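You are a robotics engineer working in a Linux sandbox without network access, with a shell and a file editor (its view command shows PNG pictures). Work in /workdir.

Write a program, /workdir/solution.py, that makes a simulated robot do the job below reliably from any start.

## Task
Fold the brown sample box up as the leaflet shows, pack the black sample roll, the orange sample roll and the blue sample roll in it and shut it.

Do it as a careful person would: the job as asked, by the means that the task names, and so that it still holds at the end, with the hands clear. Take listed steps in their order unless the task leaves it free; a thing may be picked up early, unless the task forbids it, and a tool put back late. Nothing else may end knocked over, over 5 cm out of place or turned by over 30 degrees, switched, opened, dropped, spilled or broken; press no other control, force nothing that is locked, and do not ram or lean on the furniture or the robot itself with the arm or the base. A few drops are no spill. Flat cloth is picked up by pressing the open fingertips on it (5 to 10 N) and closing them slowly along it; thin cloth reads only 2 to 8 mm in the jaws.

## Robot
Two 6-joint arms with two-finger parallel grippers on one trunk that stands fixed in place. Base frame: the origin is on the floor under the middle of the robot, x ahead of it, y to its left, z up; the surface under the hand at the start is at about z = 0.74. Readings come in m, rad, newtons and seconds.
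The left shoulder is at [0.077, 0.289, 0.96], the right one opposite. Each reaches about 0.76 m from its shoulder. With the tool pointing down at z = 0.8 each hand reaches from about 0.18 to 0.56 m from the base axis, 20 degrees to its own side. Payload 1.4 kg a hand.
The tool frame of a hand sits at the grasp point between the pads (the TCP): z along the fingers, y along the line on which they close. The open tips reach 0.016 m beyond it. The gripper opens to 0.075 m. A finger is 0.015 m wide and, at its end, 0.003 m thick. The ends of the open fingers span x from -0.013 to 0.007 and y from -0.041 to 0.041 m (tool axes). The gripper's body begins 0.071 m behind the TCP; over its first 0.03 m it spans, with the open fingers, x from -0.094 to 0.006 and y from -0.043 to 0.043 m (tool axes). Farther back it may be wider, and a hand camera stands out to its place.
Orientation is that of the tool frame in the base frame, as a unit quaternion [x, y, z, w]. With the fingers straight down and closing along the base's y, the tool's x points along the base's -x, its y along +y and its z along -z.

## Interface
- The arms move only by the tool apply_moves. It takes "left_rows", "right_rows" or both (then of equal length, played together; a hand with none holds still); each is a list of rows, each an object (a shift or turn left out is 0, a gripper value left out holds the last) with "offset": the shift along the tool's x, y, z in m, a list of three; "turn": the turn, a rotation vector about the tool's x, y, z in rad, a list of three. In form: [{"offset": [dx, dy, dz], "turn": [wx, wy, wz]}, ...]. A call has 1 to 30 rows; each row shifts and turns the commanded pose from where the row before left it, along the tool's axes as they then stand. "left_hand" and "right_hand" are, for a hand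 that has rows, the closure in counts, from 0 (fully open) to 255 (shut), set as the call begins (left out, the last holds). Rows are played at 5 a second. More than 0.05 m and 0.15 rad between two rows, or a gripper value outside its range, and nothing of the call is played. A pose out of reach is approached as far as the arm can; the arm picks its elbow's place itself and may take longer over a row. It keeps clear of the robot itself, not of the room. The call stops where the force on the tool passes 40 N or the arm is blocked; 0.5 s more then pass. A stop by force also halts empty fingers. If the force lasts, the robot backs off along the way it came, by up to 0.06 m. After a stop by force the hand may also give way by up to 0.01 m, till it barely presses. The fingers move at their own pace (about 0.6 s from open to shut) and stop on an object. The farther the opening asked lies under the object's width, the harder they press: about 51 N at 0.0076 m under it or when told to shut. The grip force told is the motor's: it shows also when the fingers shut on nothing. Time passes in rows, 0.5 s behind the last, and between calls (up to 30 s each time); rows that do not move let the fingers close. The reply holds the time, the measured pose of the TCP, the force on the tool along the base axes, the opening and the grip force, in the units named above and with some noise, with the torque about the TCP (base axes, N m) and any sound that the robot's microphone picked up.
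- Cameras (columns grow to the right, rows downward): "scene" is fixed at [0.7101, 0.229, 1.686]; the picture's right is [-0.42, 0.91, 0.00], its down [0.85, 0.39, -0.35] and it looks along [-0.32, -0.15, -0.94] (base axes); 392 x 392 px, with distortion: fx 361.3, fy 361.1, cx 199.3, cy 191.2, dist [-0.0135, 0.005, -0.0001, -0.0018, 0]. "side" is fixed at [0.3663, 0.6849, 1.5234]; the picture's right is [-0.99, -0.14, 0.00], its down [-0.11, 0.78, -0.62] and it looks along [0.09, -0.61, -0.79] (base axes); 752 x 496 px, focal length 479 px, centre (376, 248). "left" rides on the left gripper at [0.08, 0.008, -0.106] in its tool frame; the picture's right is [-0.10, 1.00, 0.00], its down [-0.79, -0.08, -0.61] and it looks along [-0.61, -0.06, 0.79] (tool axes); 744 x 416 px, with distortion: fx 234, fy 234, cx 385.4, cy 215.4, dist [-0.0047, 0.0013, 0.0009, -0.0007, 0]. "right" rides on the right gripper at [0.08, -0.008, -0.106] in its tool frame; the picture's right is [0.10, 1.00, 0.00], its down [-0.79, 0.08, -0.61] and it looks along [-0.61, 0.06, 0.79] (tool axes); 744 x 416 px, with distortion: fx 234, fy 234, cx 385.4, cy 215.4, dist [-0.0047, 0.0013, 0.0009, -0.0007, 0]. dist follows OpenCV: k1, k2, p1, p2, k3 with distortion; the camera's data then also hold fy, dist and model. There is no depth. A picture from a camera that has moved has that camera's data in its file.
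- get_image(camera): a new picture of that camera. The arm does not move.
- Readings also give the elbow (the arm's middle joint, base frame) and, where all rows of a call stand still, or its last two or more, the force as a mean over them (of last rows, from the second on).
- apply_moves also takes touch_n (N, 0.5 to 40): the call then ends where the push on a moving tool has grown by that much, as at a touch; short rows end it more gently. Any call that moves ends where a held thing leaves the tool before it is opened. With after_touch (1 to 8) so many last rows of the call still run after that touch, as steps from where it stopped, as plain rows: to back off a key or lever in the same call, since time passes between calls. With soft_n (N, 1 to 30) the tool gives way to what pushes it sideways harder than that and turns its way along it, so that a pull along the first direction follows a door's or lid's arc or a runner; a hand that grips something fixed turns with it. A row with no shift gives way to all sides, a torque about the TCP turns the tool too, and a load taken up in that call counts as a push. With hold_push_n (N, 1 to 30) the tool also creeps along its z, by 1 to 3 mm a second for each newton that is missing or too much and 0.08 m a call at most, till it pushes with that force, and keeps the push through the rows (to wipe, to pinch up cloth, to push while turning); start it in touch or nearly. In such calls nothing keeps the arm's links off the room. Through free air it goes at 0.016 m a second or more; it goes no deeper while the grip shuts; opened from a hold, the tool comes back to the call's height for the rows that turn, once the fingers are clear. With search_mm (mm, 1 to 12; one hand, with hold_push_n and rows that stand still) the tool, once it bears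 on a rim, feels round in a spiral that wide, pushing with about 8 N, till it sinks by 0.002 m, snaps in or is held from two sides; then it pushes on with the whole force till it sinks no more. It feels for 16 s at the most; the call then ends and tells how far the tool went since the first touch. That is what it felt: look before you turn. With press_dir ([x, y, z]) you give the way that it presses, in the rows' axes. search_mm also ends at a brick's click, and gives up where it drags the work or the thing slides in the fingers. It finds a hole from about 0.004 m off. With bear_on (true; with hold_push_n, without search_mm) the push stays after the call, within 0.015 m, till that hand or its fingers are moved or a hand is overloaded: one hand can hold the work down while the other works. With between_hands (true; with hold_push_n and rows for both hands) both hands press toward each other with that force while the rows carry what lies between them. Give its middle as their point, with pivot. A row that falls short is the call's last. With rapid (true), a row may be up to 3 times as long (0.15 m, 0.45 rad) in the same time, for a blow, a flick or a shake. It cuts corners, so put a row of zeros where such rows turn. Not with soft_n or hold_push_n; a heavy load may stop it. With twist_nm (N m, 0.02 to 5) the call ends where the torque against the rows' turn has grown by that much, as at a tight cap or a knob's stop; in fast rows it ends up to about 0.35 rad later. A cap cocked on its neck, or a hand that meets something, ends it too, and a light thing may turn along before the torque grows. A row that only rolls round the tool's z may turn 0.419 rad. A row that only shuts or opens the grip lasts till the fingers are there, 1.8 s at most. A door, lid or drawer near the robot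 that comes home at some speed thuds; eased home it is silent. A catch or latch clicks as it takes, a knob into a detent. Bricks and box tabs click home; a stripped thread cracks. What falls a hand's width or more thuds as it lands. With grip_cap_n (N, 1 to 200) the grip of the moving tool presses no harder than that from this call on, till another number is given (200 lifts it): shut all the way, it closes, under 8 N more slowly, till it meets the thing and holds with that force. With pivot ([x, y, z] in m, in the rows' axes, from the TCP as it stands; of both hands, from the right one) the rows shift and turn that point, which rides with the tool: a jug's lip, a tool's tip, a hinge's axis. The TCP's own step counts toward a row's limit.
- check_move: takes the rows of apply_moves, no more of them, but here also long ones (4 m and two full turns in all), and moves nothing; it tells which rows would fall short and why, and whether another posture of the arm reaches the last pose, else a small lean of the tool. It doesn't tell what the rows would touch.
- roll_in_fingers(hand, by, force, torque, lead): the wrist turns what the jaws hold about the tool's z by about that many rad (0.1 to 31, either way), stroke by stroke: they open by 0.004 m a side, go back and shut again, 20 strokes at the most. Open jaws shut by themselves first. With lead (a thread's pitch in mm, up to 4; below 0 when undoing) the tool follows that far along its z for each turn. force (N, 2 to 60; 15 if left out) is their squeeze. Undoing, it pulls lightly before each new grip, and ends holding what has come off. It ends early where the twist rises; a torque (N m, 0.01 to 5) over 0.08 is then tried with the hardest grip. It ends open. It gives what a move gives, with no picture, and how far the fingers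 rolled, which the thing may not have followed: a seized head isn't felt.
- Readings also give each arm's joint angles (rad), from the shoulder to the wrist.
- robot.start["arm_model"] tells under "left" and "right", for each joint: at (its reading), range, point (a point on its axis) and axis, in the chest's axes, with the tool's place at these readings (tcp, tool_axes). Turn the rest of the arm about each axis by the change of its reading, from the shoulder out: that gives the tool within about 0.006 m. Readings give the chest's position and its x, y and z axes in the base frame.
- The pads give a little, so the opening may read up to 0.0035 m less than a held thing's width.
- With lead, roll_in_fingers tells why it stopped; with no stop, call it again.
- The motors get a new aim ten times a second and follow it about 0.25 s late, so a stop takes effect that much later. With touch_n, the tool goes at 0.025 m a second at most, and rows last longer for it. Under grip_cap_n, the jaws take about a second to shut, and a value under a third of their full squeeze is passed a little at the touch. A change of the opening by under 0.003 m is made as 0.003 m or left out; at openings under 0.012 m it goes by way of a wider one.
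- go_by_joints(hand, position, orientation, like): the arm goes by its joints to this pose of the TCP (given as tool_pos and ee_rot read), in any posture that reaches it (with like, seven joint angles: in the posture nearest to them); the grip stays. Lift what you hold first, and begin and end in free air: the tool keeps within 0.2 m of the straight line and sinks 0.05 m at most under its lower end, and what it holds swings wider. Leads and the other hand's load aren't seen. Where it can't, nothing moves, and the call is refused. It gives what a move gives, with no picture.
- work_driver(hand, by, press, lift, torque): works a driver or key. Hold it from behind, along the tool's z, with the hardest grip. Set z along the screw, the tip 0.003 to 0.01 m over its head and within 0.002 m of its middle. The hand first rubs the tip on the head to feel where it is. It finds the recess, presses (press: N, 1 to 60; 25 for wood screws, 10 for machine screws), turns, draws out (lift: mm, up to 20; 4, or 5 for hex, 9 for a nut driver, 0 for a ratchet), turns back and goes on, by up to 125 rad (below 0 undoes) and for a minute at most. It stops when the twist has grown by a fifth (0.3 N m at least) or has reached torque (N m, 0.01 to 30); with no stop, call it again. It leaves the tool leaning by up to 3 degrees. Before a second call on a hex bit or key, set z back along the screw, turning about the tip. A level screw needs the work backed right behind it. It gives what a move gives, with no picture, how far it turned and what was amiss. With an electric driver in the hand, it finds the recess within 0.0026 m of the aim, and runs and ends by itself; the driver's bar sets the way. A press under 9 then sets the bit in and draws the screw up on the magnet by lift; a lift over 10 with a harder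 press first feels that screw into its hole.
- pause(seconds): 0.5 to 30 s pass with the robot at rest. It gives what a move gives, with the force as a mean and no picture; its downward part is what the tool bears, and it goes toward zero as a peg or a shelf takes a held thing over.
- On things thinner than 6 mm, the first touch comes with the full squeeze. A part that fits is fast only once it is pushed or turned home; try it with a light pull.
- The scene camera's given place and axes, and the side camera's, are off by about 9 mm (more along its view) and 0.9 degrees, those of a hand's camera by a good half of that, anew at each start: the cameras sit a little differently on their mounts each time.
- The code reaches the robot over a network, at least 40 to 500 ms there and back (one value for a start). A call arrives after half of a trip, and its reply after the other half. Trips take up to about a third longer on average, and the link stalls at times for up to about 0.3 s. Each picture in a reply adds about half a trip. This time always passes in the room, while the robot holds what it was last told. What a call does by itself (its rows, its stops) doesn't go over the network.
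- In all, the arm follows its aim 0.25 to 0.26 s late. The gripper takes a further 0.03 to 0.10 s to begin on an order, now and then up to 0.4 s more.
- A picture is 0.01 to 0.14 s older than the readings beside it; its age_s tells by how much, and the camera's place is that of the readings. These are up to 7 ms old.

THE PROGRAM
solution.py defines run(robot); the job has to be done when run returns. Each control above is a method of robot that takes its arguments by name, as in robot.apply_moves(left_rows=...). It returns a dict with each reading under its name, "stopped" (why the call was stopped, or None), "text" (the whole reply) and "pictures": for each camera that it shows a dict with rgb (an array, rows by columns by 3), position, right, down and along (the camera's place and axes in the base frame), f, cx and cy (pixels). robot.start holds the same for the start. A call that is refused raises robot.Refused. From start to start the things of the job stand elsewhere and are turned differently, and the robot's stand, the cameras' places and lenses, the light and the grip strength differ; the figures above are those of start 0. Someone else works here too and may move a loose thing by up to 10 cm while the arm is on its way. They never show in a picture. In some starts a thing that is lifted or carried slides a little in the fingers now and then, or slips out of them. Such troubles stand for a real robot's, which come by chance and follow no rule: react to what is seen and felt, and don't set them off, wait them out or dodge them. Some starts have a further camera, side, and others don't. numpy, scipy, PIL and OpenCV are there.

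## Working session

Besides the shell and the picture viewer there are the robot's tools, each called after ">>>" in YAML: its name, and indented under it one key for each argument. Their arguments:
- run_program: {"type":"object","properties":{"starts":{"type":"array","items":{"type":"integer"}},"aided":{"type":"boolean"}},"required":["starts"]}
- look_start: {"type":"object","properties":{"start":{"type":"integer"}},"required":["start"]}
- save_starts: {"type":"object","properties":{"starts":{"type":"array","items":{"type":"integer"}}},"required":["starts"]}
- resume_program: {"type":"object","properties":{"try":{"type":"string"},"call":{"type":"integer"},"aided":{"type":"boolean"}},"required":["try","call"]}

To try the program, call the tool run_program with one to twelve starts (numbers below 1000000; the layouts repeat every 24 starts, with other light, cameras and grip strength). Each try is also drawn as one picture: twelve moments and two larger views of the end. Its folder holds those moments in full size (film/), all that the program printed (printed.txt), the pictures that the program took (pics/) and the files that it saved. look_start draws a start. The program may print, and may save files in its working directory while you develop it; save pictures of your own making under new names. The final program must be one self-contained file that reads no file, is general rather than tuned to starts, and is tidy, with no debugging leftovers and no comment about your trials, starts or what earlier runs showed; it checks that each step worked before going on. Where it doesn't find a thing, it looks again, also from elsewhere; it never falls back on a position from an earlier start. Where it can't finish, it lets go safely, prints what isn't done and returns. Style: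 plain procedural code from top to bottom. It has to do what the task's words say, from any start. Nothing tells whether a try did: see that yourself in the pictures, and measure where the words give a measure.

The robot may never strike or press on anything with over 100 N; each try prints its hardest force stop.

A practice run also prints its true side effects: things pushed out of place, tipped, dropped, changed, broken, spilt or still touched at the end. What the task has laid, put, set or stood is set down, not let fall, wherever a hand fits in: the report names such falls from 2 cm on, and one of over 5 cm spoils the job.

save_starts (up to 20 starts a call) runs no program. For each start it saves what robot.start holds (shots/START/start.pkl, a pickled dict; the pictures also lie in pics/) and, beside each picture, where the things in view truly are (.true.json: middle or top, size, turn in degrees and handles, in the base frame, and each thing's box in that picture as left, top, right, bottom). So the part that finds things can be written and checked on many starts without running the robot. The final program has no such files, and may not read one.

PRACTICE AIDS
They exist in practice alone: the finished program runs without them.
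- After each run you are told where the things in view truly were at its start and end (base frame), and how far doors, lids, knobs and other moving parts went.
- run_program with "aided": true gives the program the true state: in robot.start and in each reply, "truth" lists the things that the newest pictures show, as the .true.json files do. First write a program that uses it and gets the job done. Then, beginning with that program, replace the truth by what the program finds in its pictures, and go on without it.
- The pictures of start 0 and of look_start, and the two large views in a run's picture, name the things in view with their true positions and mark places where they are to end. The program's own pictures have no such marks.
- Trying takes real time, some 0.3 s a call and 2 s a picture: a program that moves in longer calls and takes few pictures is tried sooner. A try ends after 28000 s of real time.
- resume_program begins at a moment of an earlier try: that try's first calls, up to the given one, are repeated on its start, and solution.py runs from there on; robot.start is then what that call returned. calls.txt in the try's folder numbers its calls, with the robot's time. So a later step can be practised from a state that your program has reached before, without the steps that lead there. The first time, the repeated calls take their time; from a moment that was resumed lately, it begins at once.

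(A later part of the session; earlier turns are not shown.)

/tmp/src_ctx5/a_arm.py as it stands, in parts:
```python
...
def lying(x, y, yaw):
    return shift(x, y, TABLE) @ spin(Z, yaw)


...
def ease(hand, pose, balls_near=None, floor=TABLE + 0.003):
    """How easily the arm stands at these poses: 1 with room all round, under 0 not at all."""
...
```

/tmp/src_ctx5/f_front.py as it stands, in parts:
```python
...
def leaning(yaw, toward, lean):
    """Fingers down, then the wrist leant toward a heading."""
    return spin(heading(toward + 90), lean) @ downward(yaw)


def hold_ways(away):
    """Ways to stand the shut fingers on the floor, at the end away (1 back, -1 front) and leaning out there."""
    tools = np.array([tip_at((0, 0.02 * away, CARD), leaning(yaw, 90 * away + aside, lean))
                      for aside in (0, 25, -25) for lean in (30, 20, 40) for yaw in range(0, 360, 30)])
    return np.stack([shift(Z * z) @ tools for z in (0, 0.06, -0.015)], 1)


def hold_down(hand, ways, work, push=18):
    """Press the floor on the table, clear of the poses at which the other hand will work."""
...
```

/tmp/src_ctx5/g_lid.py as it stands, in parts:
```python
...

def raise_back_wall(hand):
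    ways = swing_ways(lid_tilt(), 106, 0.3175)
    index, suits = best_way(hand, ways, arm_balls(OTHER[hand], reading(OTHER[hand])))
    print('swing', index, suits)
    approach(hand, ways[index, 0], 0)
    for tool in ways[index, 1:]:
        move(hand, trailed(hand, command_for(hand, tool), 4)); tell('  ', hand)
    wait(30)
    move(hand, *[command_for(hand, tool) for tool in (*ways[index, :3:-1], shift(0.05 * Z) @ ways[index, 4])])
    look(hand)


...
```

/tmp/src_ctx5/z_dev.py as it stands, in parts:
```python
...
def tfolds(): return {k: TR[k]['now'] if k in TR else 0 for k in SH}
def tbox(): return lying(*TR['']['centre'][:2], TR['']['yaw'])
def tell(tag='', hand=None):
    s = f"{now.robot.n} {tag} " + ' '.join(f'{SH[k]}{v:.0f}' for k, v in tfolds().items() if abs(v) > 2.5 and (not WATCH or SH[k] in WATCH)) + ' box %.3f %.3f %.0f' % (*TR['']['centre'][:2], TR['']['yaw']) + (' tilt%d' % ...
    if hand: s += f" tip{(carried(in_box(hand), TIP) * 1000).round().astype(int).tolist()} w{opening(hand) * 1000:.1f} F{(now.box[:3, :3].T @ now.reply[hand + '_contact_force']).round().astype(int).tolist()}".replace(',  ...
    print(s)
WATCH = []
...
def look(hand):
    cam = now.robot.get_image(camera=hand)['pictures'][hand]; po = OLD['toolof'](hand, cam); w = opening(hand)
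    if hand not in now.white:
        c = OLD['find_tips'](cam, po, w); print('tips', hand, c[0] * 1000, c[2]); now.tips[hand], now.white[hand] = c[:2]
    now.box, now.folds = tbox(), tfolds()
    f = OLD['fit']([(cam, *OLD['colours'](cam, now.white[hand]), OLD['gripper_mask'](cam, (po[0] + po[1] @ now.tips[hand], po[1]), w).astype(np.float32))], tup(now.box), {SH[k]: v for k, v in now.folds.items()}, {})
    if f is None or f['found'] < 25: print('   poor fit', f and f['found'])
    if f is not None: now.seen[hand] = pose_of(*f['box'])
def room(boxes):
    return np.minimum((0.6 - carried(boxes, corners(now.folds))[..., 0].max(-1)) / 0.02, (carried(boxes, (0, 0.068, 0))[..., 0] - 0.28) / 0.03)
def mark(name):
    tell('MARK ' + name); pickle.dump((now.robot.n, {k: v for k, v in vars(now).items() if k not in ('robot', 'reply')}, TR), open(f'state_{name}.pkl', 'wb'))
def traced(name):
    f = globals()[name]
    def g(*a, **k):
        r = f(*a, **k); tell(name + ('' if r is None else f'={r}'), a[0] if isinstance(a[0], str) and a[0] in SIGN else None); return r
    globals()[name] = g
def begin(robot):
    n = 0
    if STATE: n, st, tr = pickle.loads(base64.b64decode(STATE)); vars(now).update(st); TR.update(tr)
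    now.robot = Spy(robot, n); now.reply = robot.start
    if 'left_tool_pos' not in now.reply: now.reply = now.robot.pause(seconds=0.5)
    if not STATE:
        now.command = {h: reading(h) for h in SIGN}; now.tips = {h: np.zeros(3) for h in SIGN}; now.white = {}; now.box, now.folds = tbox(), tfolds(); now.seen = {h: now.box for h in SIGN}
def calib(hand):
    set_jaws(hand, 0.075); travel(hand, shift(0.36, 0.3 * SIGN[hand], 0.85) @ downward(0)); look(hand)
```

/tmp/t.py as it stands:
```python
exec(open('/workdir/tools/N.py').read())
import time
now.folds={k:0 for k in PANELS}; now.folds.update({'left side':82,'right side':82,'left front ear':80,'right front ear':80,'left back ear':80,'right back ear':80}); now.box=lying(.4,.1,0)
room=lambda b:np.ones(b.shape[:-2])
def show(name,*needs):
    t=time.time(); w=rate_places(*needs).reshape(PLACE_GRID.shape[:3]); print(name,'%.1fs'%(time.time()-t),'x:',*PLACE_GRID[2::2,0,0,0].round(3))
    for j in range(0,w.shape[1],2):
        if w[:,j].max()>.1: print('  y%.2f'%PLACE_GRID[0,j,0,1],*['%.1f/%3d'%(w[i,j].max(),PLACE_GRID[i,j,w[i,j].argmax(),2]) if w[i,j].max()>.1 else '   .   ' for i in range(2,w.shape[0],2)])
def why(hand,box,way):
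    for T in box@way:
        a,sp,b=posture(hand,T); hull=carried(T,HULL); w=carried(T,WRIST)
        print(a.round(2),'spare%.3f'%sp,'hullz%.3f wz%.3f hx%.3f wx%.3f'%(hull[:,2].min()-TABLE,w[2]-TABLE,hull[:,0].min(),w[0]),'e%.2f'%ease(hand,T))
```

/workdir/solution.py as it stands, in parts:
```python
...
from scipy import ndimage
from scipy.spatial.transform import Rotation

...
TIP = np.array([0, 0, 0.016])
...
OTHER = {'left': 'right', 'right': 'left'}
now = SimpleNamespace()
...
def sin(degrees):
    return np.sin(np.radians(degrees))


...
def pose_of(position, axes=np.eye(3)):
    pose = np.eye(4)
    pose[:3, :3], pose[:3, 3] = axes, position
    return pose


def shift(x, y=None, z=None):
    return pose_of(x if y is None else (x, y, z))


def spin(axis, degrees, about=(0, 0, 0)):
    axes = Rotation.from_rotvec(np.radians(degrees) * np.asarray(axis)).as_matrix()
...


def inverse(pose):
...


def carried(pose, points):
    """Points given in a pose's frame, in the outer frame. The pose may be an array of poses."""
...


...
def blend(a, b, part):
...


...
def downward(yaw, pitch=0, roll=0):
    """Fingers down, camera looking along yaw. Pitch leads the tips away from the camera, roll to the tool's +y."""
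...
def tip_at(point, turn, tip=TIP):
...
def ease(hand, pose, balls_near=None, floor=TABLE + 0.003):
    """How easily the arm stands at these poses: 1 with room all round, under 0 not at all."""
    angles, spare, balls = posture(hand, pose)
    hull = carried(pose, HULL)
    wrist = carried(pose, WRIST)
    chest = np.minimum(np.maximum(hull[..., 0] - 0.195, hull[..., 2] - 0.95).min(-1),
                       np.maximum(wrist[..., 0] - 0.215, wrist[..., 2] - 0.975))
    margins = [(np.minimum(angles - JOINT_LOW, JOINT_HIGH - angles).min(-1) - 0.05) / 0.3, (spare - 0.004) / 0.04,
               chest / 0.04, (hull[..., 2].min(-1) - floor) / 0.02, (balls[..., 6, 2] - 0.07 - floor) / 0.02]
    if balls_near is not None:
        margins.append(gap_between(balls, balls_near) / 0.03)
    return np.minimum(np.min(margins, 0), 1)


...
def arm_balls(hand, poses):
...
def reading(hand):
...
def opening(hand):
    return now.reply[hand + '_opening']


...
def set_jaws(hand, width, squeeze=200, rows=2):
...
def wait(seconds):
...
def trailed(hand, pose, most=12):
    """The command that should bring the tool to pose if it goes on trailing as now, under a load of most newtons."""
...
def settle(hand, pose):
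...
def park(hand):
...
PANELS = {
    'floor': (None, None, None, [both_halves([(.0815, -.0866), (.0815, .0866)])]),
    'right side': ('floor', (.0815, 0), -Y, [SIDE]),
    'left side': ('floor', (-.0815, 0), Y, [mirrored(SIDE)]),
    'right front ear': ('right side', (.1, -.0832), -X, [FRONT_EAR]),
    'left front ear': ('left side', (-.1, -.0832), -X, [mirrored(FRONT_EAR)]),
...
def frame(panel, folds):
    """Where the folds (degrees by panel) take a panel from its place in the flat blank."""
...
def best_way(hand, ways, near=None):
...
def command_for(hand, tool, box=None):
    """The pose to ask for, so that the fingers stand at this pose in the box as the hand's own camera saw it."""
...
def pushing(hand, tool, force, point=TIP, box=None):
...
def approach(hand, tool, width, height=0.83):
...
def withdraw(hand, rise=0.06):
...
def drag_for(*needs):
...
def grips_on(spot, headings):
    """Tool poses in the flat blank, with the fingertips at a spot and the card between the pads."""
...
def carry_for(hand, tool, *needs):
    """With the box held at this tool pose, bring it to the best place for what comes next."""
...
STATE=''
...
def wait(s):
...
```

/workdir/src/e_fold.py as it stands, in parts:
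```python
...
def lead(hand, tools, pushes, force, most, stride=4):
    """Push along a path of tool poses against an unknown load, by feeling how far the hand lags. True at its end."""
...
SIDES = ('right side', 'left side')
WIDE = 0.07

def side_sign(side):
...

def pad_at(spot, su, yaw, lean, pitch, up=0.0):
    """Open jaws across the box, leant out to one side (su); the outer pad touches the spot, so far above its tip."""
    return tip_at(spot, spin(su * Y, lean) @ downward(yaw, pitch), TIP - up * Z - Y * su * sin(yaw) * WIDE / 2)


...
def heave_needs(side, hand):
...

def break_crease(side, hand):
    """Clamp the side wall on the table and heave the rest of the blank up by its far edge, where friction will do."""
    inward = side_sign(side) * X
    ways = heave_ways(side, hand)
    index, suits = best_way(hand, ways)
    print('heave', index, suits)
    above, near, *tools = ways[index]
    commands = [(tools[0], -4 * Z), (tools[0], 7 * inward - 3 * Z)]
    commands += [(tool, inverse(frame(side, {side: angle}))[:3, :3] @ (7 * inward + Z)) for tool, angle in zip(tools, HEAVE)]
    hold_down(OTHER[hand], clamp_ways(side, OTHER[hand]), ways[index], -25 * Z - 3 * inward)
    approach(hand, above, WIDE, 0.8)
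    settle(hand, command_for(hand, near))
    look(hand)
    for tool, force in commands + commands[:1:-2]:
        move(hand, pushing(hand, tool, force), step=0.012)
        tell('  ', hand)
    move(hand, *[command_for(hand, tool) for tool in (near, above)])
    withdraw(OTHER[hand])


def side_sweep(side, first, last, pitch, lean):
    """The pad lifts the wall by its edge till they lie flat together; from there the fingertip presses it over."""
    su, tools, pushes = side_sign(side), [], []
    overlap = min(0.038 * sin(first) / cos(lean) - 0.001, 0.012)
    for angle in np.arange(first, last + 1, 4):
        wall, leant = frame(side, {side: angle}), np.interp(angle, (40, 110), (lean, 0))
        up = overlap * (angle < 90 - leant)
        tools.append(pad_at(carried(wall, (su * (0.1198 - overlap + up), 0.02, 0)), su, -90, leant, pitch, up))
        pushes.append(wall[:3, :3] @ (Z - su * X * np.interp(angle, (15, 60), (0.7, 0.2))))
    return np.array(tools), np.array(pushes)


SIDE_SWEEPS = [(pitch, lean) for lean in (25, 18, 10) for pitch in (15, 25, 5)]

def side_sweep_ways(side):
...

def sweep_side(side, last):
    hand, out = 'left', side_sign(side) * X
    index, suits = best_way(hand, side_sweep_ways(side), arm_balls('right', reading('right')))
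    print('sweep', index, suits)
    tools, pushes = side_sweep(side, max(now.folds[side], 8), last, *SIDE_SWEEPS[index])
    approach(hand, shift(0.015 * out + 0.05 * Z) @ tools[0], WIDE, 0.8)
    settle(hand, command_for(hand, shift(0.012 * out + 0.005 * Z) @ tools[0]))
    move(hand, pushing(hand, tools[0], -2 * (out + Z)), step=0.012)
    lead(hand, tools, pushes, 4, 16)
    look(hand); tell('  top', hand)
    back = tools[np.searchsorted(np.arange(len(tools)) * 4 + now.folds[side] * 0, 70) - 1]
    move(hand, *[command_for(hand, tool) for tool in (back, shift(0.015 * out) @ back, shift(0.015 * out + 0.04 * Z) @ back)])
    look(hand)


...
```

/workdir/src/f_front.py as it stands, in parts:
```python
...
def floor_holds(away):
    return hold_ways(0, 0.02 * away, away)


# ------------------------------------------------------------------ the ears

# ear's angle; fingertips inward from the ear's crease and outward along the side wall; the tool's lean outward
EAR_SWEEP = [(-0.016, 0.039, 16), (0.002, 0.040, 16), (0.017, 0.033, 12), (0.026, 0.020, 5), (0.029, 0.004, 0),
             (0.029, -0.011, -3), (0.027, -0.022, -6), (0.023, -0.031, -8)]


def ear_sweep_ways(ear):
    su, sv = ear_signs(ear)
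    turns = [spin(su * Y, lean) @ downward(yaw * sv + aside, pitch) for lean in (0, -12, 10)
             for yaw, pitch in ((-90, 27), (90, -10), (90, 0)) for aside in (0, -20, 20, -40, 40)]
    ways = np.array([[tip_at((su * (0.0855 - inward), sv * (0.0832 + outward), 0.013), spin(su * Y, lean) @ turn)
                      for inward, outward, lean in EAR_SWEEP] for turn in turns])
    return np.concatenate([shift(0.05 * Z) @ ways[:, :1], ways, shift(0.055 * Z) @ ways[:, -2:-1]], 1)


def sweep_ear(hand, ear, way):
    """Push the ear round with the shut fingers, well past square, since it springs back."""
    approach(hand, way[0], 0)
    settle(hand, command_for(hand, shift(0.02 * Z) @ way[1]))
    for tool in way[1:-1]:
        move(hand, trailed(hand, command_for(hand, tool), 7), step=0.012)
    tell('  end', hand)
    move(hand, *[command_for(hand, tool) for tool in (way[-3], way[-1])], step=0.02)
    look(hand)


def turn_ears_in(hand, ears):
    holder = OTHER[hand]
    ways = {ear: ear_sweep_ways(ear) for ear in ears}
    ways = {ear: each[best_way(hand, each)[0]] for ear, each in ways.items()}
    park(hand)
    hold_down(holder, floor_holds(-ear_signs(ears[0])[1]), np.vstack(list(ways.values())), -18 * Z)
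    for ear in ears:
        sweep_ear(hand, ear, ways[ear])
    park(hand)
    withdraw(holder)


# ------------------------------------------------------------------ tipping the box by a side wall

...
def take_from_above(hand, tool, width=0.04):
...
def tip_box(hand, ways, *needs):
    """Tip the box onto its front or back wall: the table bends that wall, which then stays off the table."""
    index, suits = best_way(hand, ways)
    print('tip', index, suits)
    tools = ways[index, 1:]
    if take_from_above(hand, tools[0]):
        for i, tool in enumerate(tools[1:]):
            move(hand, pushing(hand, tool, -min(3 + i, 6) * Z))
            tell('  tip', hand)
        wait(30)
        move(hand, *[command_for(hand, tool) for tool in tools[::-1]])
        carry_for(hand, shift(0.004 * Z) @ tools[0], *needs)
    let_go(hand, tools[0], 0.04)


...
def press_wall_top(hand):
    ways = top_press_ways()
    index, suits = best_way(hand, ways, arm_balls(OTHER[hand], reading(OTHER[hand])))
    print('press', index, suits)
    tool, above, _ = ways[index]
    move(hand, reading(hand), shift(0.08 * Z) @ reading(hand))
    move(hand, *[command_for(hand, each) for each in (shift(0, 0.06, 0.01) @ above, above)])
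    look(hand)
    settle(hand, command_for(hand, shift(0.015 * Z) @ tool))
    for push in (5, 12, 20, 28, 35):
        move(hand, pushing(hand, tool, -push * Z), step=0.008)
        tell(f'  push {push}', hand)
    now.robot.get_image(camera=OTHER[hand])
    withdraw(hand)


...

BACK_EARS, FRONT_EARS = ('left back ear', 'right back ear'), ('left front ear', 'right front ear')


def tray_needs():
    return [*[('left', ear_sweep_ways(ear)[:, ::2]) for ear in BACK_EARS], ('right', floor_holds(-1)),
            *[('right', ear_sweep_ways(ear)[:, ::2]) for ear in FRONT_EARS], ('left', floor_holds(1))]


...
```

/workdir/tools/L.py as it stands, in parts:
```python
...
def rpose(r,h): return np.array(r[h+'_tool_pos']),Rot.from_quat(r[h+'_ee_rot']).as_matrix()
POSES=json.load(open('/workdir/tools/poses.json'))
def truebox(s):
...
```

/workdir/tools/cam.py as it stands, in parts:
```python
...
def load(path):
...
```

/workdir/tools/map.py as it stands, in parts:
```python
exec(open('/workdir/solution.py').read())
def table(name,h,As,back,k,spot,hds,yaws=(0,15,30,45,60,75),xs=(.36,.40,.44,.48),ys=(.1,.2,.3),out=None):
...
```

```bash
cd /workdir; python3 - <<'E'
s=open('/workdir/src/f_front.py').read()
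a=s.index("# ------------------------------------------------------------------ the ears"); b=s.index("# ------------------------------------------------------------------ tipping the box")
new='''# ------------------------------------------------------------------ the ears

BACK_EARS, FRONT_EARS = ('left back ear', 'right back ear'), ('left front ear', 'right front ear')
STRADDLE = 0.058
EAR_SWEEPS = [(yaw, pitch, aside, lean) for lean in (0, -12, 10) for aside in (0, -20, 20)
              for yaw, pitch in ((-90, 27), (90, -10))]


def ear_signs(ear):
    return np.sign(PANELS[ear][1])


def ear_sweep(ear, first, yaw, pitch, aside, lean):
    """The inner finger of the open jaws leads the ear round, while the outer one stays outside the side wall."""
    (su, sv), side = ear_signs(ear), PANELS[ear][0]
    tools, pushes = [], []
    for angle in np.arange(min(first, 100), 141, 5):
        flap = frame(ear, {side: max(now.folds[side], 80), ear: angle})
        turn = spin(su * Y, lean + np.interp(angle, (20, 120), (12, -4))) @ downward(yaw * sv + aside, pitch)
        tools.append(tip_at(carried(flap, (0.093 * su, 0.116 * sv, -0.005)), turn, TIP + Y * su * sv * sin(yaw) * STRADDLE / 2))
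        pushes.append(flap[:3, :3] @ (Z - 0.2 * sv * Y))
    return np.array(tools), np.array(pushes)


def ear_sweep_ways(ear):
    ways = [ear_sweep(ear, 0, *each)[0][::7] for each in EAR_SWEEPS]
    return np.array([[shift(0.015 * ear_signs(ear)[0], 0, 0.05) @ way[0], *way, shift(0.05 * Z) @ way[-1]] for way in ways])


def sweep_ear(hand, ear):
    """Push the ear round, then pinch it flat on its side wall, since it springs back by half."""
    su, sv = ear_signs(ear)
    index, suits = best_way(hand, ear_sweep_ways(ear), arm_balls(OTHER[hand], reading(OTHER[hand])))
    print('ear', index, suits)
    tools, pushes = ear_sweep(ear, now.folds[ear], *EAR_SWEEPS[index])
    start = shift(-0.012 * pushes[0]) @ tools[0]
    approach(hand, shift(0.045 * Z) @ start, STRADDLE)
    settle(hand, command_for(hand, shift(0.02 * Z) @ start))
    move(hand, trailed(hand, command_for(hand, start)), step=0.012)
    lead(hand, tools, pushes, 2, 9, 5)
    pinch = tip_at((0.078 * su, 0.056 * sv, 0.015), pose_of((0, 0, 0), tools[-1, :3, :3]))
    move(hand, *[command_for(hand, pinch)] * 5, width=0, grip_cap_n=14)
    tell('  pinched', hand)
    set_jaws(hand, 0.045)
    move(hand, command_for(hand, shift(0.05 * Z) @ pinch), step=0.02)
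    look(hand)


'''
s=s[:a]+new+s[b:]
s=s.replace("BACK_EARS, FRONT_EARS = ('left back ear', 'right back ear'), ('left front ear', 'right front ear')\n\n\ndef tray_needs","def tray_needs")
s=s.replace("return hold_ways(0, 0.02 * away, away)","return hold_ways(0, 0.045 * away, away)")
open('/workdir/src/f_front.py','w').write(s)

open('/workdir/src/g_lid.py','w').write('''

# ------------------------------------------------------------------ the back wall, and the lid's wings and flap

WINGS = ('right lid wing', 'left lid wing')
BACK = shift(-0.045 * Z)
NOSE = spin(X, 25, np.array([0, -0.088, 0]))


def front_holds():
    tools = np.array([tip_at((u, -0.083, 0.018), downward(yaw, pitch)) for pitch in (15, 0, 28)
                      for u in (0, -0.03) for yaw in (0, 180)])
    return np.stack([tools, tools @ BACK, shift(-0.015 * Z) @ tools, NOSE @ tools], 1)


def hold_front(work):
    """Grip the finished front wall and press it on the table, clear of the poses at which the left hand will work."""
    ways = front_holds()
    index, suits = best_way('right', ways, arm_balls('left', now.box @ work))
    print('front hold', index, suits)
    now.hold = ways[index, 0]
    take_from_above('right', now.hold)
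    bear_down()


def bear_down():
    move('right', pushing('right', now.hold, -14 * Z), step=0.012)


def led(panel, grip, stages):
    """Tool poses that lead a held panel through stages of the back wall's angle and its own."""
    return [frame(panel, {**now.folds, 'back wall': back - now.folds['lid'], panel: angle}) @ grip for back, angle in stages]


def with_ends(tools):
    return [tools[0] @ BACK, *tools, tools[-1] @ BACK]


def swing_ways():
    stages = [(tilt, 0) for tilt in (45, 58, 70, 83, 97, 80, 62)]
    first = NOSE @ frame('lid flap', {**now.folds, 'lid flap': now.folds['lid flap'] + 15})
    return np.array([with_ends([first @ grip, *led('lid flap', grip, stages)])
                     for grip in grips_on((0, 0.3), -90 + np.array([0, 15, -15, 30, -30]))])


def raise_back_wall():
    """The right hand tips the box forward, so that the left can take the lid by its flap and swing it up."""
    index, suits = best_way('left', swing_ways())
    print('swing', index, suits)
    _, first, *tools, clear = swing_ways()[index]
    move('right', *[command_for('right', shift(0.003 * Z) @ blend(now.hold, NOSE @ now.hold, part)) for part in (0, 1)])
    flat, now.box = now.box, now.box @ NOSE
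    take_from_above('left', inverse(NOSE) @ first)
    tell('  taken', 'left')
    now.seen['left'], now.box = now.seen['left'] @ inverse(NOSE), flat
    move('left', command_for('left', blend(first, tools[0], 0.5)))
    move('right', command_for('right', now.hold))
    bear_down()
    turn_held(tools, clear, 2, 30)


def turn_held(tools, clear, back, seconds):
    """Lead a held panel through these poses; keep it a while at the one before the last few, which bring it back."""
    for tool in tools[:-back]:
        move('left', command_for('left', tool)); tell('  ', 'left')
    settle('left', command_for('left', tools[-back - 1])); tell('  settled', 'left')
    for _ in range(seconds // 30):
        wait(30)
    tell('  held', 'left')
    move('left', *[command_for('left', tool) for tool in tools[-back:]])
    set_jaws('left', 0.025)
    move('left', command_for('left', clear))
    look('left')


def lid_tilt():
    return now.folds['back wall'] + now.folds['lid']


def wing_ways(wing, rest):
    su, first = np.sign(PANELS[wing][1][0]), now.folds[wing] + 10
    return np.array([with_ends(led(wing, grips_on((0.094 * su, 0.257), [-90 - su * slant])[int(su > 0)],
                                   [(rest, first), *[(rest + (top - rest) * part, first + (148 - first) * turned) for part, turned in
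                                                     ((0.5, 0.2), (0.9, 0.4), (1, 0.6), (1, 0.8), (1, 1), (1, 0.8))], (top - 10, 92)]))
                     for slant in (22, 16, 30) for top in (85, 75, 62)])


def flap_ways(rest):
    first = now.folds['lid flap'] + 15
    return np.array([with_ends(led('lid flap', grip, [*zip(np.linspace(rest, low, 6), np.linspace(first, 148, 6)),
                                                     (low + 10, 115), (rest - 5, 90)]))
                     for low in (28, 20) for grip in grips_on((0, 0.3), -90 + np.array([0, 15, -15, 30, -30]))])


def fold_in_air(ways, seconds):
    """Take a panel of the raised lid by its faces, turn it well past square and keep it there a while."""
    index, suits = best_way('left', ways, arm_balls('right', reading('right')))
    print('air', index, suits)
    _, first, *tools, clear = ways[index]
    take_from_above('left', first, 0.045)
    tell('  taken', 'left')
    turn_held(tools, clear, 2, seconds)


def shift_held(*needs):
    """Carry the box by its front wall to where it suits the needs."""
    needs = (*needs, ('right', np.array([[now.hold, shift(-0.015 * Z) @ now.hold]])))
    if min(room(now.box), *[best_way(hand, ways)[1] for hand, ways in needs]) < 0.15:
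        before, lifted = now.seen['right'], shift(0.004 * Z) @ now.hold
        move('right', command_for('right', lifted))
        carry_for('right', lifted, *needs)
        now.box = now.seen['right'] @ inverse(before) @ now.box
        bear_down()


# ------------------------------------------------------------------ shutting the lid

def lid_push(first, lean, aside):
    """The shut fingers behind the lid, low enough that their friction keeps the back of the box on the table."""
    tools, pushes = [], []
    for tilt in np.arange(first, 182, 4):
        back = min(tilt, 90)
        lid = frame('lid', {'back wall': back, 'lid': tilt - back})
        turn = spin(-X, lean - np.interp(tilt, (70, 150), (0, lean - 25))) @ downward(0, aside)
        spot = (0, np.interp(tilt, (80, 140), (0.205, 0.19)), -0.003 - np.interp(tilt, (50, 125 - lean), (0.025, 0)))
        tools.append(tip_at(carried(lid, spot), turn))
        pushes.append(lid[:3, :3] @ (Z - np.interp(tilt, (120, 170), (0.6, 0.1)) * Y))
    return np.array(tools), np.array(pushes)


LID_PUSHES = [(lean, aside) for lean in (50, 42) for aside in (0, 15, 28)]


def lid_push_ways():
    ways = [lid_push(55, *each)[0][::6] for each in LID_PUSHES]
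    return np.array([[shift(0, 0.1, 0.07) @ way[0], shift(0.03 * Y) @ way[0], *way] for way in ways])


def stop_ways():
    tools = np.array([tip_at((0, -0.094, 0.012), leaning(yaw, -90 + aside, lean))
                      for lean in (35, 25) for aside in (0, -25, 25) for yaw in (0, 90, 45)])
    return np.stack([tools, shift(0, -0.02, 0.06) @ tools], 1)


def lid_press_ways():
    return hold_ways(0, -0.06, -1) + shift(0.038 * Z) - np.eye(4)


def shut_lid():
    index, suits = best_way('left', lid_push_ways())
    print('shut', index, suits)
    way = lid_push_ways()[index]
    tools, pushes = lid_push(lid_tilt(), *LID_PUSHES[index])
    stop, above = stop_ways()[best_way('right', stop_ways())[0]]
    approach('right', above, 0)
    settle('right', command_for('right', stop))
    approach('left', way[0], 0, 0.95)
    move('left', command_for('left', way[1]))
    lead('left', tools, pushes, 3, 12)
    look('left'); mark('down')
    index, suits = best_way('right', lid_press_ways(), arm_balls('left', reading('left')))
    print('press', index, suits)
    tool, higher, _ = lid_press_ways()[index]
    move('right', command_for('right', above), command_for('right', higher))
    look('right')
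    for push in (0, 8, 16, 25):
        move('right', pushing('right', tool, -push * Z), step=0.012); tell(f'  press {push}', 'right')
    withdraw('left')
    withdraw('right')
''')
s=open('/workdir/src/z_dev.py').read()
s=s.replace("    now.box, now.folds = tbox(), tfolds()\n    f =","    now.folds = tfolds()\n    if TR['']['tilt'] < 6: now.box = tbox()\n    f =")
s=s.replace("def room(boxes):\n    return np.minimum((0.6 -","def room(boxes):\n    return np.minimum((0.605 -")
open('/workdir/src/z_dev.py','w').write(s)
E
cat > exp/h2.py <<'E'
for n in ('drag_to','hold_down','break_crease','sweep_side','sweep_ear','hold_front','raise_back_wall','fold_in_air','shift_held','shut_lid'): traced(n)
def tray(robot):
    park('right'); calib('left'); calib('right'); park('right'); WATCH[:]='LS RS BW'.split()
    drag_for(*[n for s in SIDES for n in heave_needs(s,'left')],*[('left',side_sweep_ways(s)) for s in SIDES],('right',floor_holds(-1))); mark('placed')
    for s in SIDES:
        park('left'); break_crease(s,'left'); park('right')
    mark('broken'); park('left')
    if min(now.folds[s] for s in SIDES)<6: return
    hold_down('right',floor_holds(-1),np.vstack([side_sweep_ways(s)[0] for s in SIDES]),-28*Z)
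    for s in SIDES: sweep_side(s,156)
    mark('sides'); WATCH[:]='LS RS LBE RBE'.split()
    if min(now.folds[s] for s in SIDES)<60: return
    for e in BACK_EARS: sweep_ear('left',e)
    mark('be')
def lid(robot):
    WATCH[:]='LBE RBE BW LID FL LW RW'.split()
    park('right'); park('left')
    hold_down('right',floor_holds(-1),np.vstack([ear_sweep_ways(s)[0] for s in BACK_EARS]),-22*Z)
    for e in BACK_EARS: sweep_ear('left',e)
    park('left'); withdraw('right'); mark('be'); WATCH[:]='BW LID FL LW RW'.split()
    hold_front(swing_ways()[0]); shift_held(('left',swing_ways()))
    raise_back_wall(); mark('bw')
    if lid_tilt()<40: return
    for w,sec in zip(WINGS,(30,90)):
        shift_held(('left',wing_ways(w,lid_tilt()))); fold_in_air(wing_ways(w,lid_tilt()),sec); mark(w[0]+'w')
    shift_held(('left',flap_ways(lid_tilt()))); fold_in_air(flap_ways(lid_tilt()),60); mark('flap')
def run(robot):
    begin(robot); (lid if STATE else tray)(robot)
E
cat > tools/dry.py <<'E'
# dry.py START [k=v ...]: run solution.py on a kinematic fake robot (truth static; state from the embedded mark if any)
import sys,pickle,os,numpy as np,time
os.chdir('/tmp'); G={}; exec(open('/workdir/solution.py').read(),G); now=G['now']; R=G['Rotation']
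st=pickle.load(open(f'/workdir/shots/{sys.argv[1]}/start.pkl','rb'))
import json,glob
P=json.load(open('/workdir/tools/poses.json')); P=P[sys.argv[1]] if isinstance(P,dict) else P[int(sys.argv[1])]
if sys.argv[1]=='16' and len(sys.argv)>2 and sys.argv[2]=='r': G['STATE']=G['STATES'] if 'STATES' in G else G['STATE']
else: G['STATE']=''
class Fake:
    def __init__(s):
        s.T={h:G['pose_of'](st[h+'_tool_pos'],R.from_quat(st[h+'_ee_rot']).as_matrix()) for h in G['SIGN']}; s.w={h:.075 for h in s.T}; s.t=0
        if G['STATE']: s.T=dict(pickle.loads(G['base64'].b64decode(G['STATE']))[1]['command'])
        s.start=s.rep()
    def rep(s):
        r={'stopped':None,'text':'','t':s.t}
        for h,T in s.T.items(): r.update({h+'_tool_pos':T[:3,3].copy(),h+'_ee_rot':R.from_matrix(T[:3,:3]).as_quat(),h+'_opening':max(s.w[h],.002),h+'_contact_force':np.zeros(3),h+'_moment':np.zeros(3)})
        return r
    def apply_moves(s,**k):
        for h in s.T:
            if h+'_hand' in k: s.w[h]=.075*(1-k[h+'_hand']/255)
            for row in k.get(h+'_rows',[]):
                s.T[h]=s.T[h]@G['pose_of'](row['offset'],R.from_rotvec(row['turn']).as_matrix()); s.t+=.2
                o=G['OTHER'][h]; g=G['gap_between'](G['posture'](h,s.T[h])[2],G['arm_balls'](o,s.T[o]))
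                if g<0: print('   !!! arms',h,round(g,3))
        s.t+=.8; return s.rep()
    def pause(s,seconds): s.t+=seconds; return s.rep()
    def get_image(s,camera): s.t+=.5; return {'text':'','stopped':None}
if not G['STATE']: G['TR']['']={'centre':P[:2],'yaw':P[2],'tilt':0}
def look(h): now.seen[h]=now.box; now.folds=G['tfolds'](); G['TR']['']={'centre':now.box[:2,3],'yaw':G['yaw_of'](now.box),'tilt':0}
G['look']=look; tell=G['tell']; G['tell']=lambda tag='',h=None: None if tag.startswith(' ') else tell(tag+' t%d'%now.reply['t'],h)
mv=G['move']
def move(h,*p,**k):
    r=mv(h,*p,**k)
    if not r: print('   !!! short',h,sys._getframe(1).f_code.co_name,G['posture'](h,p[-1])[0].round(2),'%.3f'%G['posture'](h,p[-1])[1])
    return r
G['move']=move
def after(name,fn):
    f=G[name]
    def g(*a,**k): r=f(*a,**k); G['TR'].update({p:{'now':v} for p,v in fn(*a).items()}); now.folds=G['tfolds'](); return r
    G[name]=g
for n,fn in {'break_crease':lambda s,*a:{s:16},'sweep_side':lambda s,*a:{s:88},'sweep_ear':lambda h,e:{e:90},'raise_back_wall':lambda:{'back wall':55}}.items():
    if n in G: after(n,fn)
G['run'](Fake())
E
head -c 300 tools/poses.json; ./mk h2 55 above 381; python3 tools/dry.py 0; python3 tools/dry.py 16 r
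```

```text
{"0": [0.401, 0.146, -0.1873299702472701], "1": [0.503, 0.089, -0.09269973030474588], "2": [0.506, 0.041, 0.12154127810961643], "3": [0.458, 0.199, -0.005932133288388447], "4": [0.405, 0.128, 0.1407161184868765], "5": [0.4, 0.094, 0.6125898260932711], "6": [0.483, 0.025, -0.12427166853875334], "7": resume 055_start16 381
6 MARK placed t11  box 0.401 0.146 -0
heave 0 0.6
hold 64 0.31343045744714915
11 hold_down t25  box 0.401 0.146 -0 tip[-48,-142,-145] w2.0 F[0,0,0]
32 break_crease t55  box 0.401 0.146 -0
heave 2 0.5733333333333334
hold 2 0.5966197183098592
38 hold_down t76 RS16 box 0.401 0.146 -0 tip[-131,-122,-82] w2.0 F[0,0,0]
59 break_crease t107 RS16 box 0.401 0.146 -0
60 MARK broken t111 LS16 RS16 box 0.401 0.146 -0
hold 23 -0.6627431084373286
65 hold_down t128 LS16 RS16 box 0.401 0.146 -0 tip[-83,-166,-133] w2.0 F[0,0,0]
sweep 6 0.51
77 sweep_side t145 LS16 RS16 box 0.401 0.146 -0
sweep 3 0.5549999999999999
89 sweep_side t161 LS16 RS88 box 0.401 0.146 -0
89 MARK sides t161 LS88 RS88 box 0.401 0.146 -0
ear 6 0.5576470588235294
101 sweep_ear t177 LS88 RS88 box 0.401 0.146 -0 tip[-78,56,65] w45.0 F[0,0,0]
ear 4 0.571764705882353
113 sweep_ear t193 LS88 RS88 LBE90 box 0.401 0.146 -0 tip[78,56,65] w45.0 F[0,0,0]
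113 MARK be t193 LS88 RS88 LBE90 RBE90 box 0.401 0.146 -0
hold 0 0.6
387 hold_down t20 LBE71 RBE66 box 0.397 0.162 -6 tip[-44,-140,-97] w2.0 F[0,0,0]
ear 7 0.5505882352941176
396 sweep_ear t34 LBE71 RBE66 box 0.397 0.162 -6 tip[-78,56,65] w45.0 F[0,0,0]
ear 6 0.5576470588235294
405 sweep_ear t51 LBE90 RBE66 box 0.397 0.162 -6 tip[78,56,65] w45.0 F[0,0,0]
407 MARK be t58 LBE90 RBE90 box 0.397 0.162 -6
front hold 0 0.6
413 hold_front t67  box 0.397 0.162 -6
416 shift_held t73  box 0.397 0.162 -6
swing 7 0.5066666666666666Traceback (most recent call last):
  File "/workdir/tools/dry.py", line 43, in <module>
    G['run'](Fake())
    ~~~~~~~~^^^^^^^^
  File "<string>", line 1089, in run
  File "<string>", line 1083, in lid
  File "/workdir/tools/dry.py", line 39, in g
    def g(*a,**k): r=f(*a,**k); G['TR'].update({p:{'now':v} for p,v in fn(*a).items()}); now.folds=G['tfolds'](); return r
                     ~^^^^^^^^
  File "<string>", line 1051, in g
IndexError: tuple index out of range
```

```bash
cd /workdir; sed -i "s/a\[0\] if isinstance(a\[0\], str) and a\[0\] in SIGN else None/a[0] if a and isinstance(a[0], str) and a[0] in SIGN else None/" src/z_dev.py; sed -i "s/'yaw':P\[2\]/'yaw':np.degrees(P[2])/" tools/dry.py
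cat > /tmp/a.py <<'E'
exec(open('/workdir/tools/t.py').read())
now.folds={k:0 for k in PANELS}
for pl in ((.41,.07,15),(.40,.12,5),(.42,.02,25)):
  now.box=lying(*pl)
  for dv in (0,.015,.03):
    for k in (0,1,3,4):
      work=np.vstack([shift(0,dv,0)@side_sweep_ways(s)[k] for s in SIDES])
      print(pl,dv,SIDE_SWEEPS[k],'e%.2f'%ease('left',now.box@work).min(),[('%d %.2f'%best_way('right',hold_ways(0,v,-1),arm_balls('left',now.box@work))) for v in (-.045,-.06,-.075)])
E
python3 /tmp/a.py
```

```text
(0.41, 0.07, 15) 0 (15, 25) e-0.80 ['23 -0.66', '16 -0.44', '16 0.05']
(0.41, 0.07, 15) 0 (25, 25) e-0.53 ['16 -0.20', '16 0.28', '16 0.57']
(0.41, 0.07, 15) 0 (15, 18) e-0.46 ['23 -0.68', '16 -0.43', '16 0.05']
(0.41, 0.07, 15) 0 (25, 18) e0.42 ['16 -0.20', '16 0.28', '16 0.57']
(0.41, 0.07, 15) 0.015 (15, 25) e-0.83 ['16 -0.44', '16 0.05', '16 0.53']
(0.41, 0.07, 15) 0.015 (25, 25) e-0.41 ['16 0.28', '16 0.57', '0 0.60']
(0.41, 0.07, 15) 0.015 (15, 18) e-0.06 ['16 -0.43', '16 0.05', '16 0.54']
(0.41, 0.07, 15) 0.015 (25, 18) e0.58 ['16 0.28', '16 0.57', '0 0.60']
(0.41, 0.07, 15) 0.03 (15, 25) e-0.88 ['16 0.05', '16 0.53', '0 0.60']
(0.41, 0.07, 15) 0.03 (25, 25) e-0.11 ['16 0.57', '0 0.60', '0 0.60']
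(0.41, 0.07, 15) 0.03 (15, 18) e0.17 ['16 0.05', '16 0.54', '0 0.60']
(0.41, 0.07, 15) 0.03 (25, 18) e0.61 ['16 0.57', '0 0.60', '0 0.60']
(0.4, 0.12, 5) 0 (15, 25) e-1.09 ['23 -0.66', '16 -0.44', '16 0.05']
(0.4, 0.12, 5) 0 (25, 25) e-0.96 ['16 -0.20', '16 0.28', '16 0.57']
(0.4, 0.12, 5) 0 (15, 18) e-0.74 ['23 -0.68', '16 -0.43', '16 0.05']
(0.4, 0.12, 5) 0 (25, 18) e0.20 ['16 -0.20', '16 0.28', '16 0.57']
(0.4, 0.12, 5) 0.015 (15, 25) e-1.12 ['16 -0.44', '16 0.05', '16 0.53']
(0.4, 0.12, 5) 0.015 (25, 25) e-1.01 ['16 0.28', '16 0.57', '0 0.60']
(0.4, 0.12, 5) 0.015 (15, 18) e-0.35 ['16 -0.43', '16 0.05', '16 0.54']
(0.4, 0.12, 5) 0.015 (25, 18) e0.23 ['16 0.28', '16 0.57', '0 0.60']
(0.4, 0.12, 5) 0.03 (15, 25) e-1.16 ['16 0.05', '16 0.53', '0 0.60']
(0.4, 0.12, 5) 0.03 (25, 25) e-1.07 ['16 0.57', '0 0.60', '0 0.60']
(0.4, 0.12, 5) 0.03 (15, 18) e-0.21 ['16 0.05', '16 0.54', '0 0.60']
(0.4, 0.12, 5) 0.03 (25, 18) e0.25 ['16 0.57', '0 0.60', '0 0.60']
(0.42, 0.02, 25) 0 (15, 25) e-0.69 ['23 -0.66', '16 -0.44', '16 0.05']
(0.42, 0.02, 25) 0 (25, 25) e0.09 ['16 -0.20', '16 0.28', '64 0.49']
(0.42, 0.02, 25) 0 (15, 18) e-0.16 ['23 -0.68', '16 -0.43', '16 0.05']
(0.42, 0.02, 25) 0 (25, 18) e0.64 ['16 -0.20', '16 0.28', '64 0.49']
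(0.42, 0.02, 25) 0.015 (15, 25) e-0.48 ['16 -0.44', '16 0.05', '64 0.39']
(0.42, 0.02, 25) 0.015 (25, 25) e0.31 ['16 0.28', '64 0.49', '17 0.57']
(0.42, 0.02, 25) 0.015 (15, 18) e0.09 ['16 -0.43', '16 0.05', '64 0.39']
(0.42, 0.02, 25) 0.015 (25, 18) e0.84 ['16 0.28', '64 0.49', '17 0.57']
(0.42, 0.02, 25) 0.03 (15, 25) e-0.53 ['16 0.05', '16 0.40', '48 0.52']
(0.42, 0.02, 25) 0.03 (25, 25) e0.27 ['64 0.49', '17 0.57', '17 0.57']
(0.42, 0.02, 25) 0.03 (15, 18) e0.33 ['16 0.05', '16 0.40', '48 0.52']
(0.42, 0.02, 25) 0.03 (25, 18) e0.68 ['64 0.49', '17 0.57', '17 0.57']
```

```bash
cd /workdir; python3 - <<'E'
s=open('/workdir/src/e_fold.py').read()
s=s.replace("def pad_at(spot, su, yaw, lean, pitch, up=0.0):","def pad_at(spot, su, yaw, lean, pitch, up=0.0):").replace("WIDE = 0.07","WIDE = 0.04")
s=s.replace("for lean in (25, 18, 10) for pitch in (15, 25, 5)]","for lean in (25, 18, 10) for pitch in (22, 30)]")
s=s.replace("pushes.append(wall[:3, :3] @ (Z - su * X * np.interp(angle, (15, 60), (0.7, 0.2))))","pushes.append(wall[:3, :3] @ (Z - 0.15 * Y - su * X * np.interp(angle, (15, 60), (0.7, 0.2))))")
s=s.replace('''def sweep_side(side, last):
    hand, out = 'left', side_sign(side) * X
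    index, suits = best_way(hand, side_sweep_ways(side), arm_balls('right', reading('right')))
    print('sweep', index, suits)
    tools, pushes = side_sweep(side, max(now.folds[side], 8), last, *SIDE_SWEEPS[index])
''','''def side_holds(side):
    return hold_ways(-0.04 * side_sign(side), -0.03, -1)


def sweep_side(side, last):
    hand, out = 'left', side_sign(side) * X
    index, suits = best_way(hand, side_sweep_ways(side))
    print('sweep', index, suits)
    first = max(now.folds[side], 8)
    tools, pushes = side_sweep(side, first, last, *SIDE_SWEEPS[index])
    hold_down('right', side_holds(side), tools[::4], -28 * Z + 4 * out)
''').replace('''    back = tools[np.searchsorted(np.arange(len(tools)) * 4 + now.folds[side] * 0, 70) - 1]
    move(hand, *[command_for(hand, tool) for tool in (back, shift(0.015 * out) @ back, shift(0.015 * out + 0.04 * Z) @ back)])
    look(hand)
''','''    back = shift(0.008 * out) @ tools[max(int((88 - first) / 4), 0)]
    move(hand, *[command_for(hand, tool) for tool in (tools[-8], back, shift(0.05 * Z) @ back)])
    look(hand)
    park(hand)
    withdraw('right')
''').replace('''    move(hand, *[command_for(hand, tool) for tool in (near, above)])
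    withdraw(OTHER[hand])''','''    move(hand, *[command_for(hand, tool) for tool in (near, above)])
    park(hand)
    withdraw(OTHER[hand])''')
open('/workdir/src/e_fold.py','w').write(s)
s=open('/workdir/src/f_front.py').read()
s=s.replace("return hold_ways(0, 0.045 * away, away)","return hold_ways(0, 0.025 * away, away)")
open('/workdir/src/f_front.py','w').write(s)
s=open('/workdir/exp/h2.py').read()
a=s.index("    drag_for("); b=s.index("def lid(")
s=s[:a]+'''    drag_for(*[n for s in SIDES for n in heave_needs(s,'left')+[('left',side_sweep_ways(s)),('right',side_holds(s))]]); park('left'); mark('placed')
    for s in SIDES: break_crease(s,'left')
    mark('broken')
    if min(now.folds[s] for s in SIDES)<6: return
    for s in SIDES: sweep_side(s,156)
    mark('sides'); WATCH[:]='LS RS LBE RBE'.split()
    if min(now.folds[s] for s in SIDES)<60: return
    hold_down('right',floor_holds(-1),np.vstack([ear_sweep_ways(s)[0] for s in BACK_EARS]),-22*Z)
    for e in BACK_EARS: sweep_ear('left',e)
    mark('be')
'''+s[b:]
open('/workdir/exp/h2.py','w').write(s)
E
./mk h2 55 above 381; python3 tools/dry.py 0 | cut -c1-110;python3 tools/dry.py 13 | cut -c1-110| grep -v "^[0-9]"; python3 tools/dry.py 16 r | cut -c1-110 | tail -22
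```

```text
resume 055_start16 381
13 drag_to t23  box 0.415 0.155 10 tip[101,-80,15] w55.0 F[0,0,0]
14 MARK placed t26  box 0.415 0.155 10
heave 0 0.6
hold 64 -0.08546108120168082
18 hold_down t40  box 0.415 0.155 10 tip[-53,-114,-157] w2.0 F[0,0,0]
40 break_crease t74  box 0.415 0.155 10
heave 4 0.5466666666666666
hold 0 0.6
44 hold_down t83 RS16 box 0.415 0.155 10 tip[-122,-101,-94] w2.0 F[0,0,0]
66 break_crease t118 RS16 box 0.415 0.155 10
66 MARK broken t118 LS16 RS16 box 0.415 0.155 10
sweep 4 0.504
hold 19 0.5613580067253479
70 hold_down t130 LS16 RS16 box 0.415 0.155 10 tip[-134,-151,-110] w2.0 F[0,0,0]
84 sweep_side t153 LS16 RS16 box 0.415 0.155 10
sweep 2 0.5519999999999999
hold 64 -0.03391192352794174
88 hold_down t166 LS16 RS88 box 0.415 0.155 10 tip[-130,-147,-143] w2.0 F[0,0,0]
102 sweep_side t189 LS16 RS88 box 0.415 0.155 10
102 MARK sides t189 LS88 RS88 box 0.415 0.155 10
hold 16 0.5729577464788732
106 hold_down t197 LS88 RS88 box 0.415 0.155 10 tip[-55,-99,-114] w2.0 F[0,0,0]
ear 9 0.5364705882352941
118 sweep_ear t215 LS88 RS88 box 0.415 0.155 10 tip[-78,56,65] w45.0 F[0,0,0]
ear 4 0.571764705882353
130 sweep_ear t234 LS88 RS88 LBE90 box 0.415 0.155 10 tip[78,56,65] w45.0 F[0,0,0]
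130 MARK be t234 LS88 RS88 LBE90 RBE90 box 0.415 0.155 10
heave 0 0.6
hold 54 -0.17767369361622143
heave 2 0.5733333333333334
hold 0 0.6
sweep 4 0.504
hold 19 0.5613580067253489
sweep 2 0.5462714650452637
hold 6 0.01832012401223285
hold 48 0.5188732394366197
ear 9 0.4159324476815046
ear 0 0.6
396 sweep_ear t34 LBE71 RBE66 box 0.397 0.162 -6 tip[-78,56,65] w45.0 F[0,0,0]
ear 6 0.5576470588235294
405 sweep_ear t51 LBE90 RBE66 box 0.397 0.162 -6 tip[78,56,65] w45.0 F[0,0,0]
407 MARK be t58 LBE90 RBE90 box 0.397 0.162 -6
front hold 0 0.6
413 hold_front t68  box 0.397 0.162 -6
416 shift_held t73  box 0.397 0.162 -6
swing 7 0.5066666666666666
435 raise_back_wall t129  box 0.415 0.105 0
435 MARK bw t129 BW55 box 0.415 0.105 0
438 shift_held t135 BW55 box 0.415 0.105 0
air 2 0.57
453 fold_in_air t185 BW55 box 0.403 0.080 40
453 MARK rw t185 BW55 box 0.403 0.080 40
456 shift_held t191 BW55 box 0.403 0.080 40
air 5 0.13590563181307952
473 fold_in_air t305 BW55 box 0.490 -0.045 15
473 MARK lw t305 BW55 box 0.490 -0.045 15
476 shift_held t311 BW55 box 0.490 -0.045 15
air 17 0.4926315789473684
492 fold_in_air t392 BW55 box 0.403 0.005 -20
492 MARK flap t392 BW55 box 0.403 0.005 -20
```

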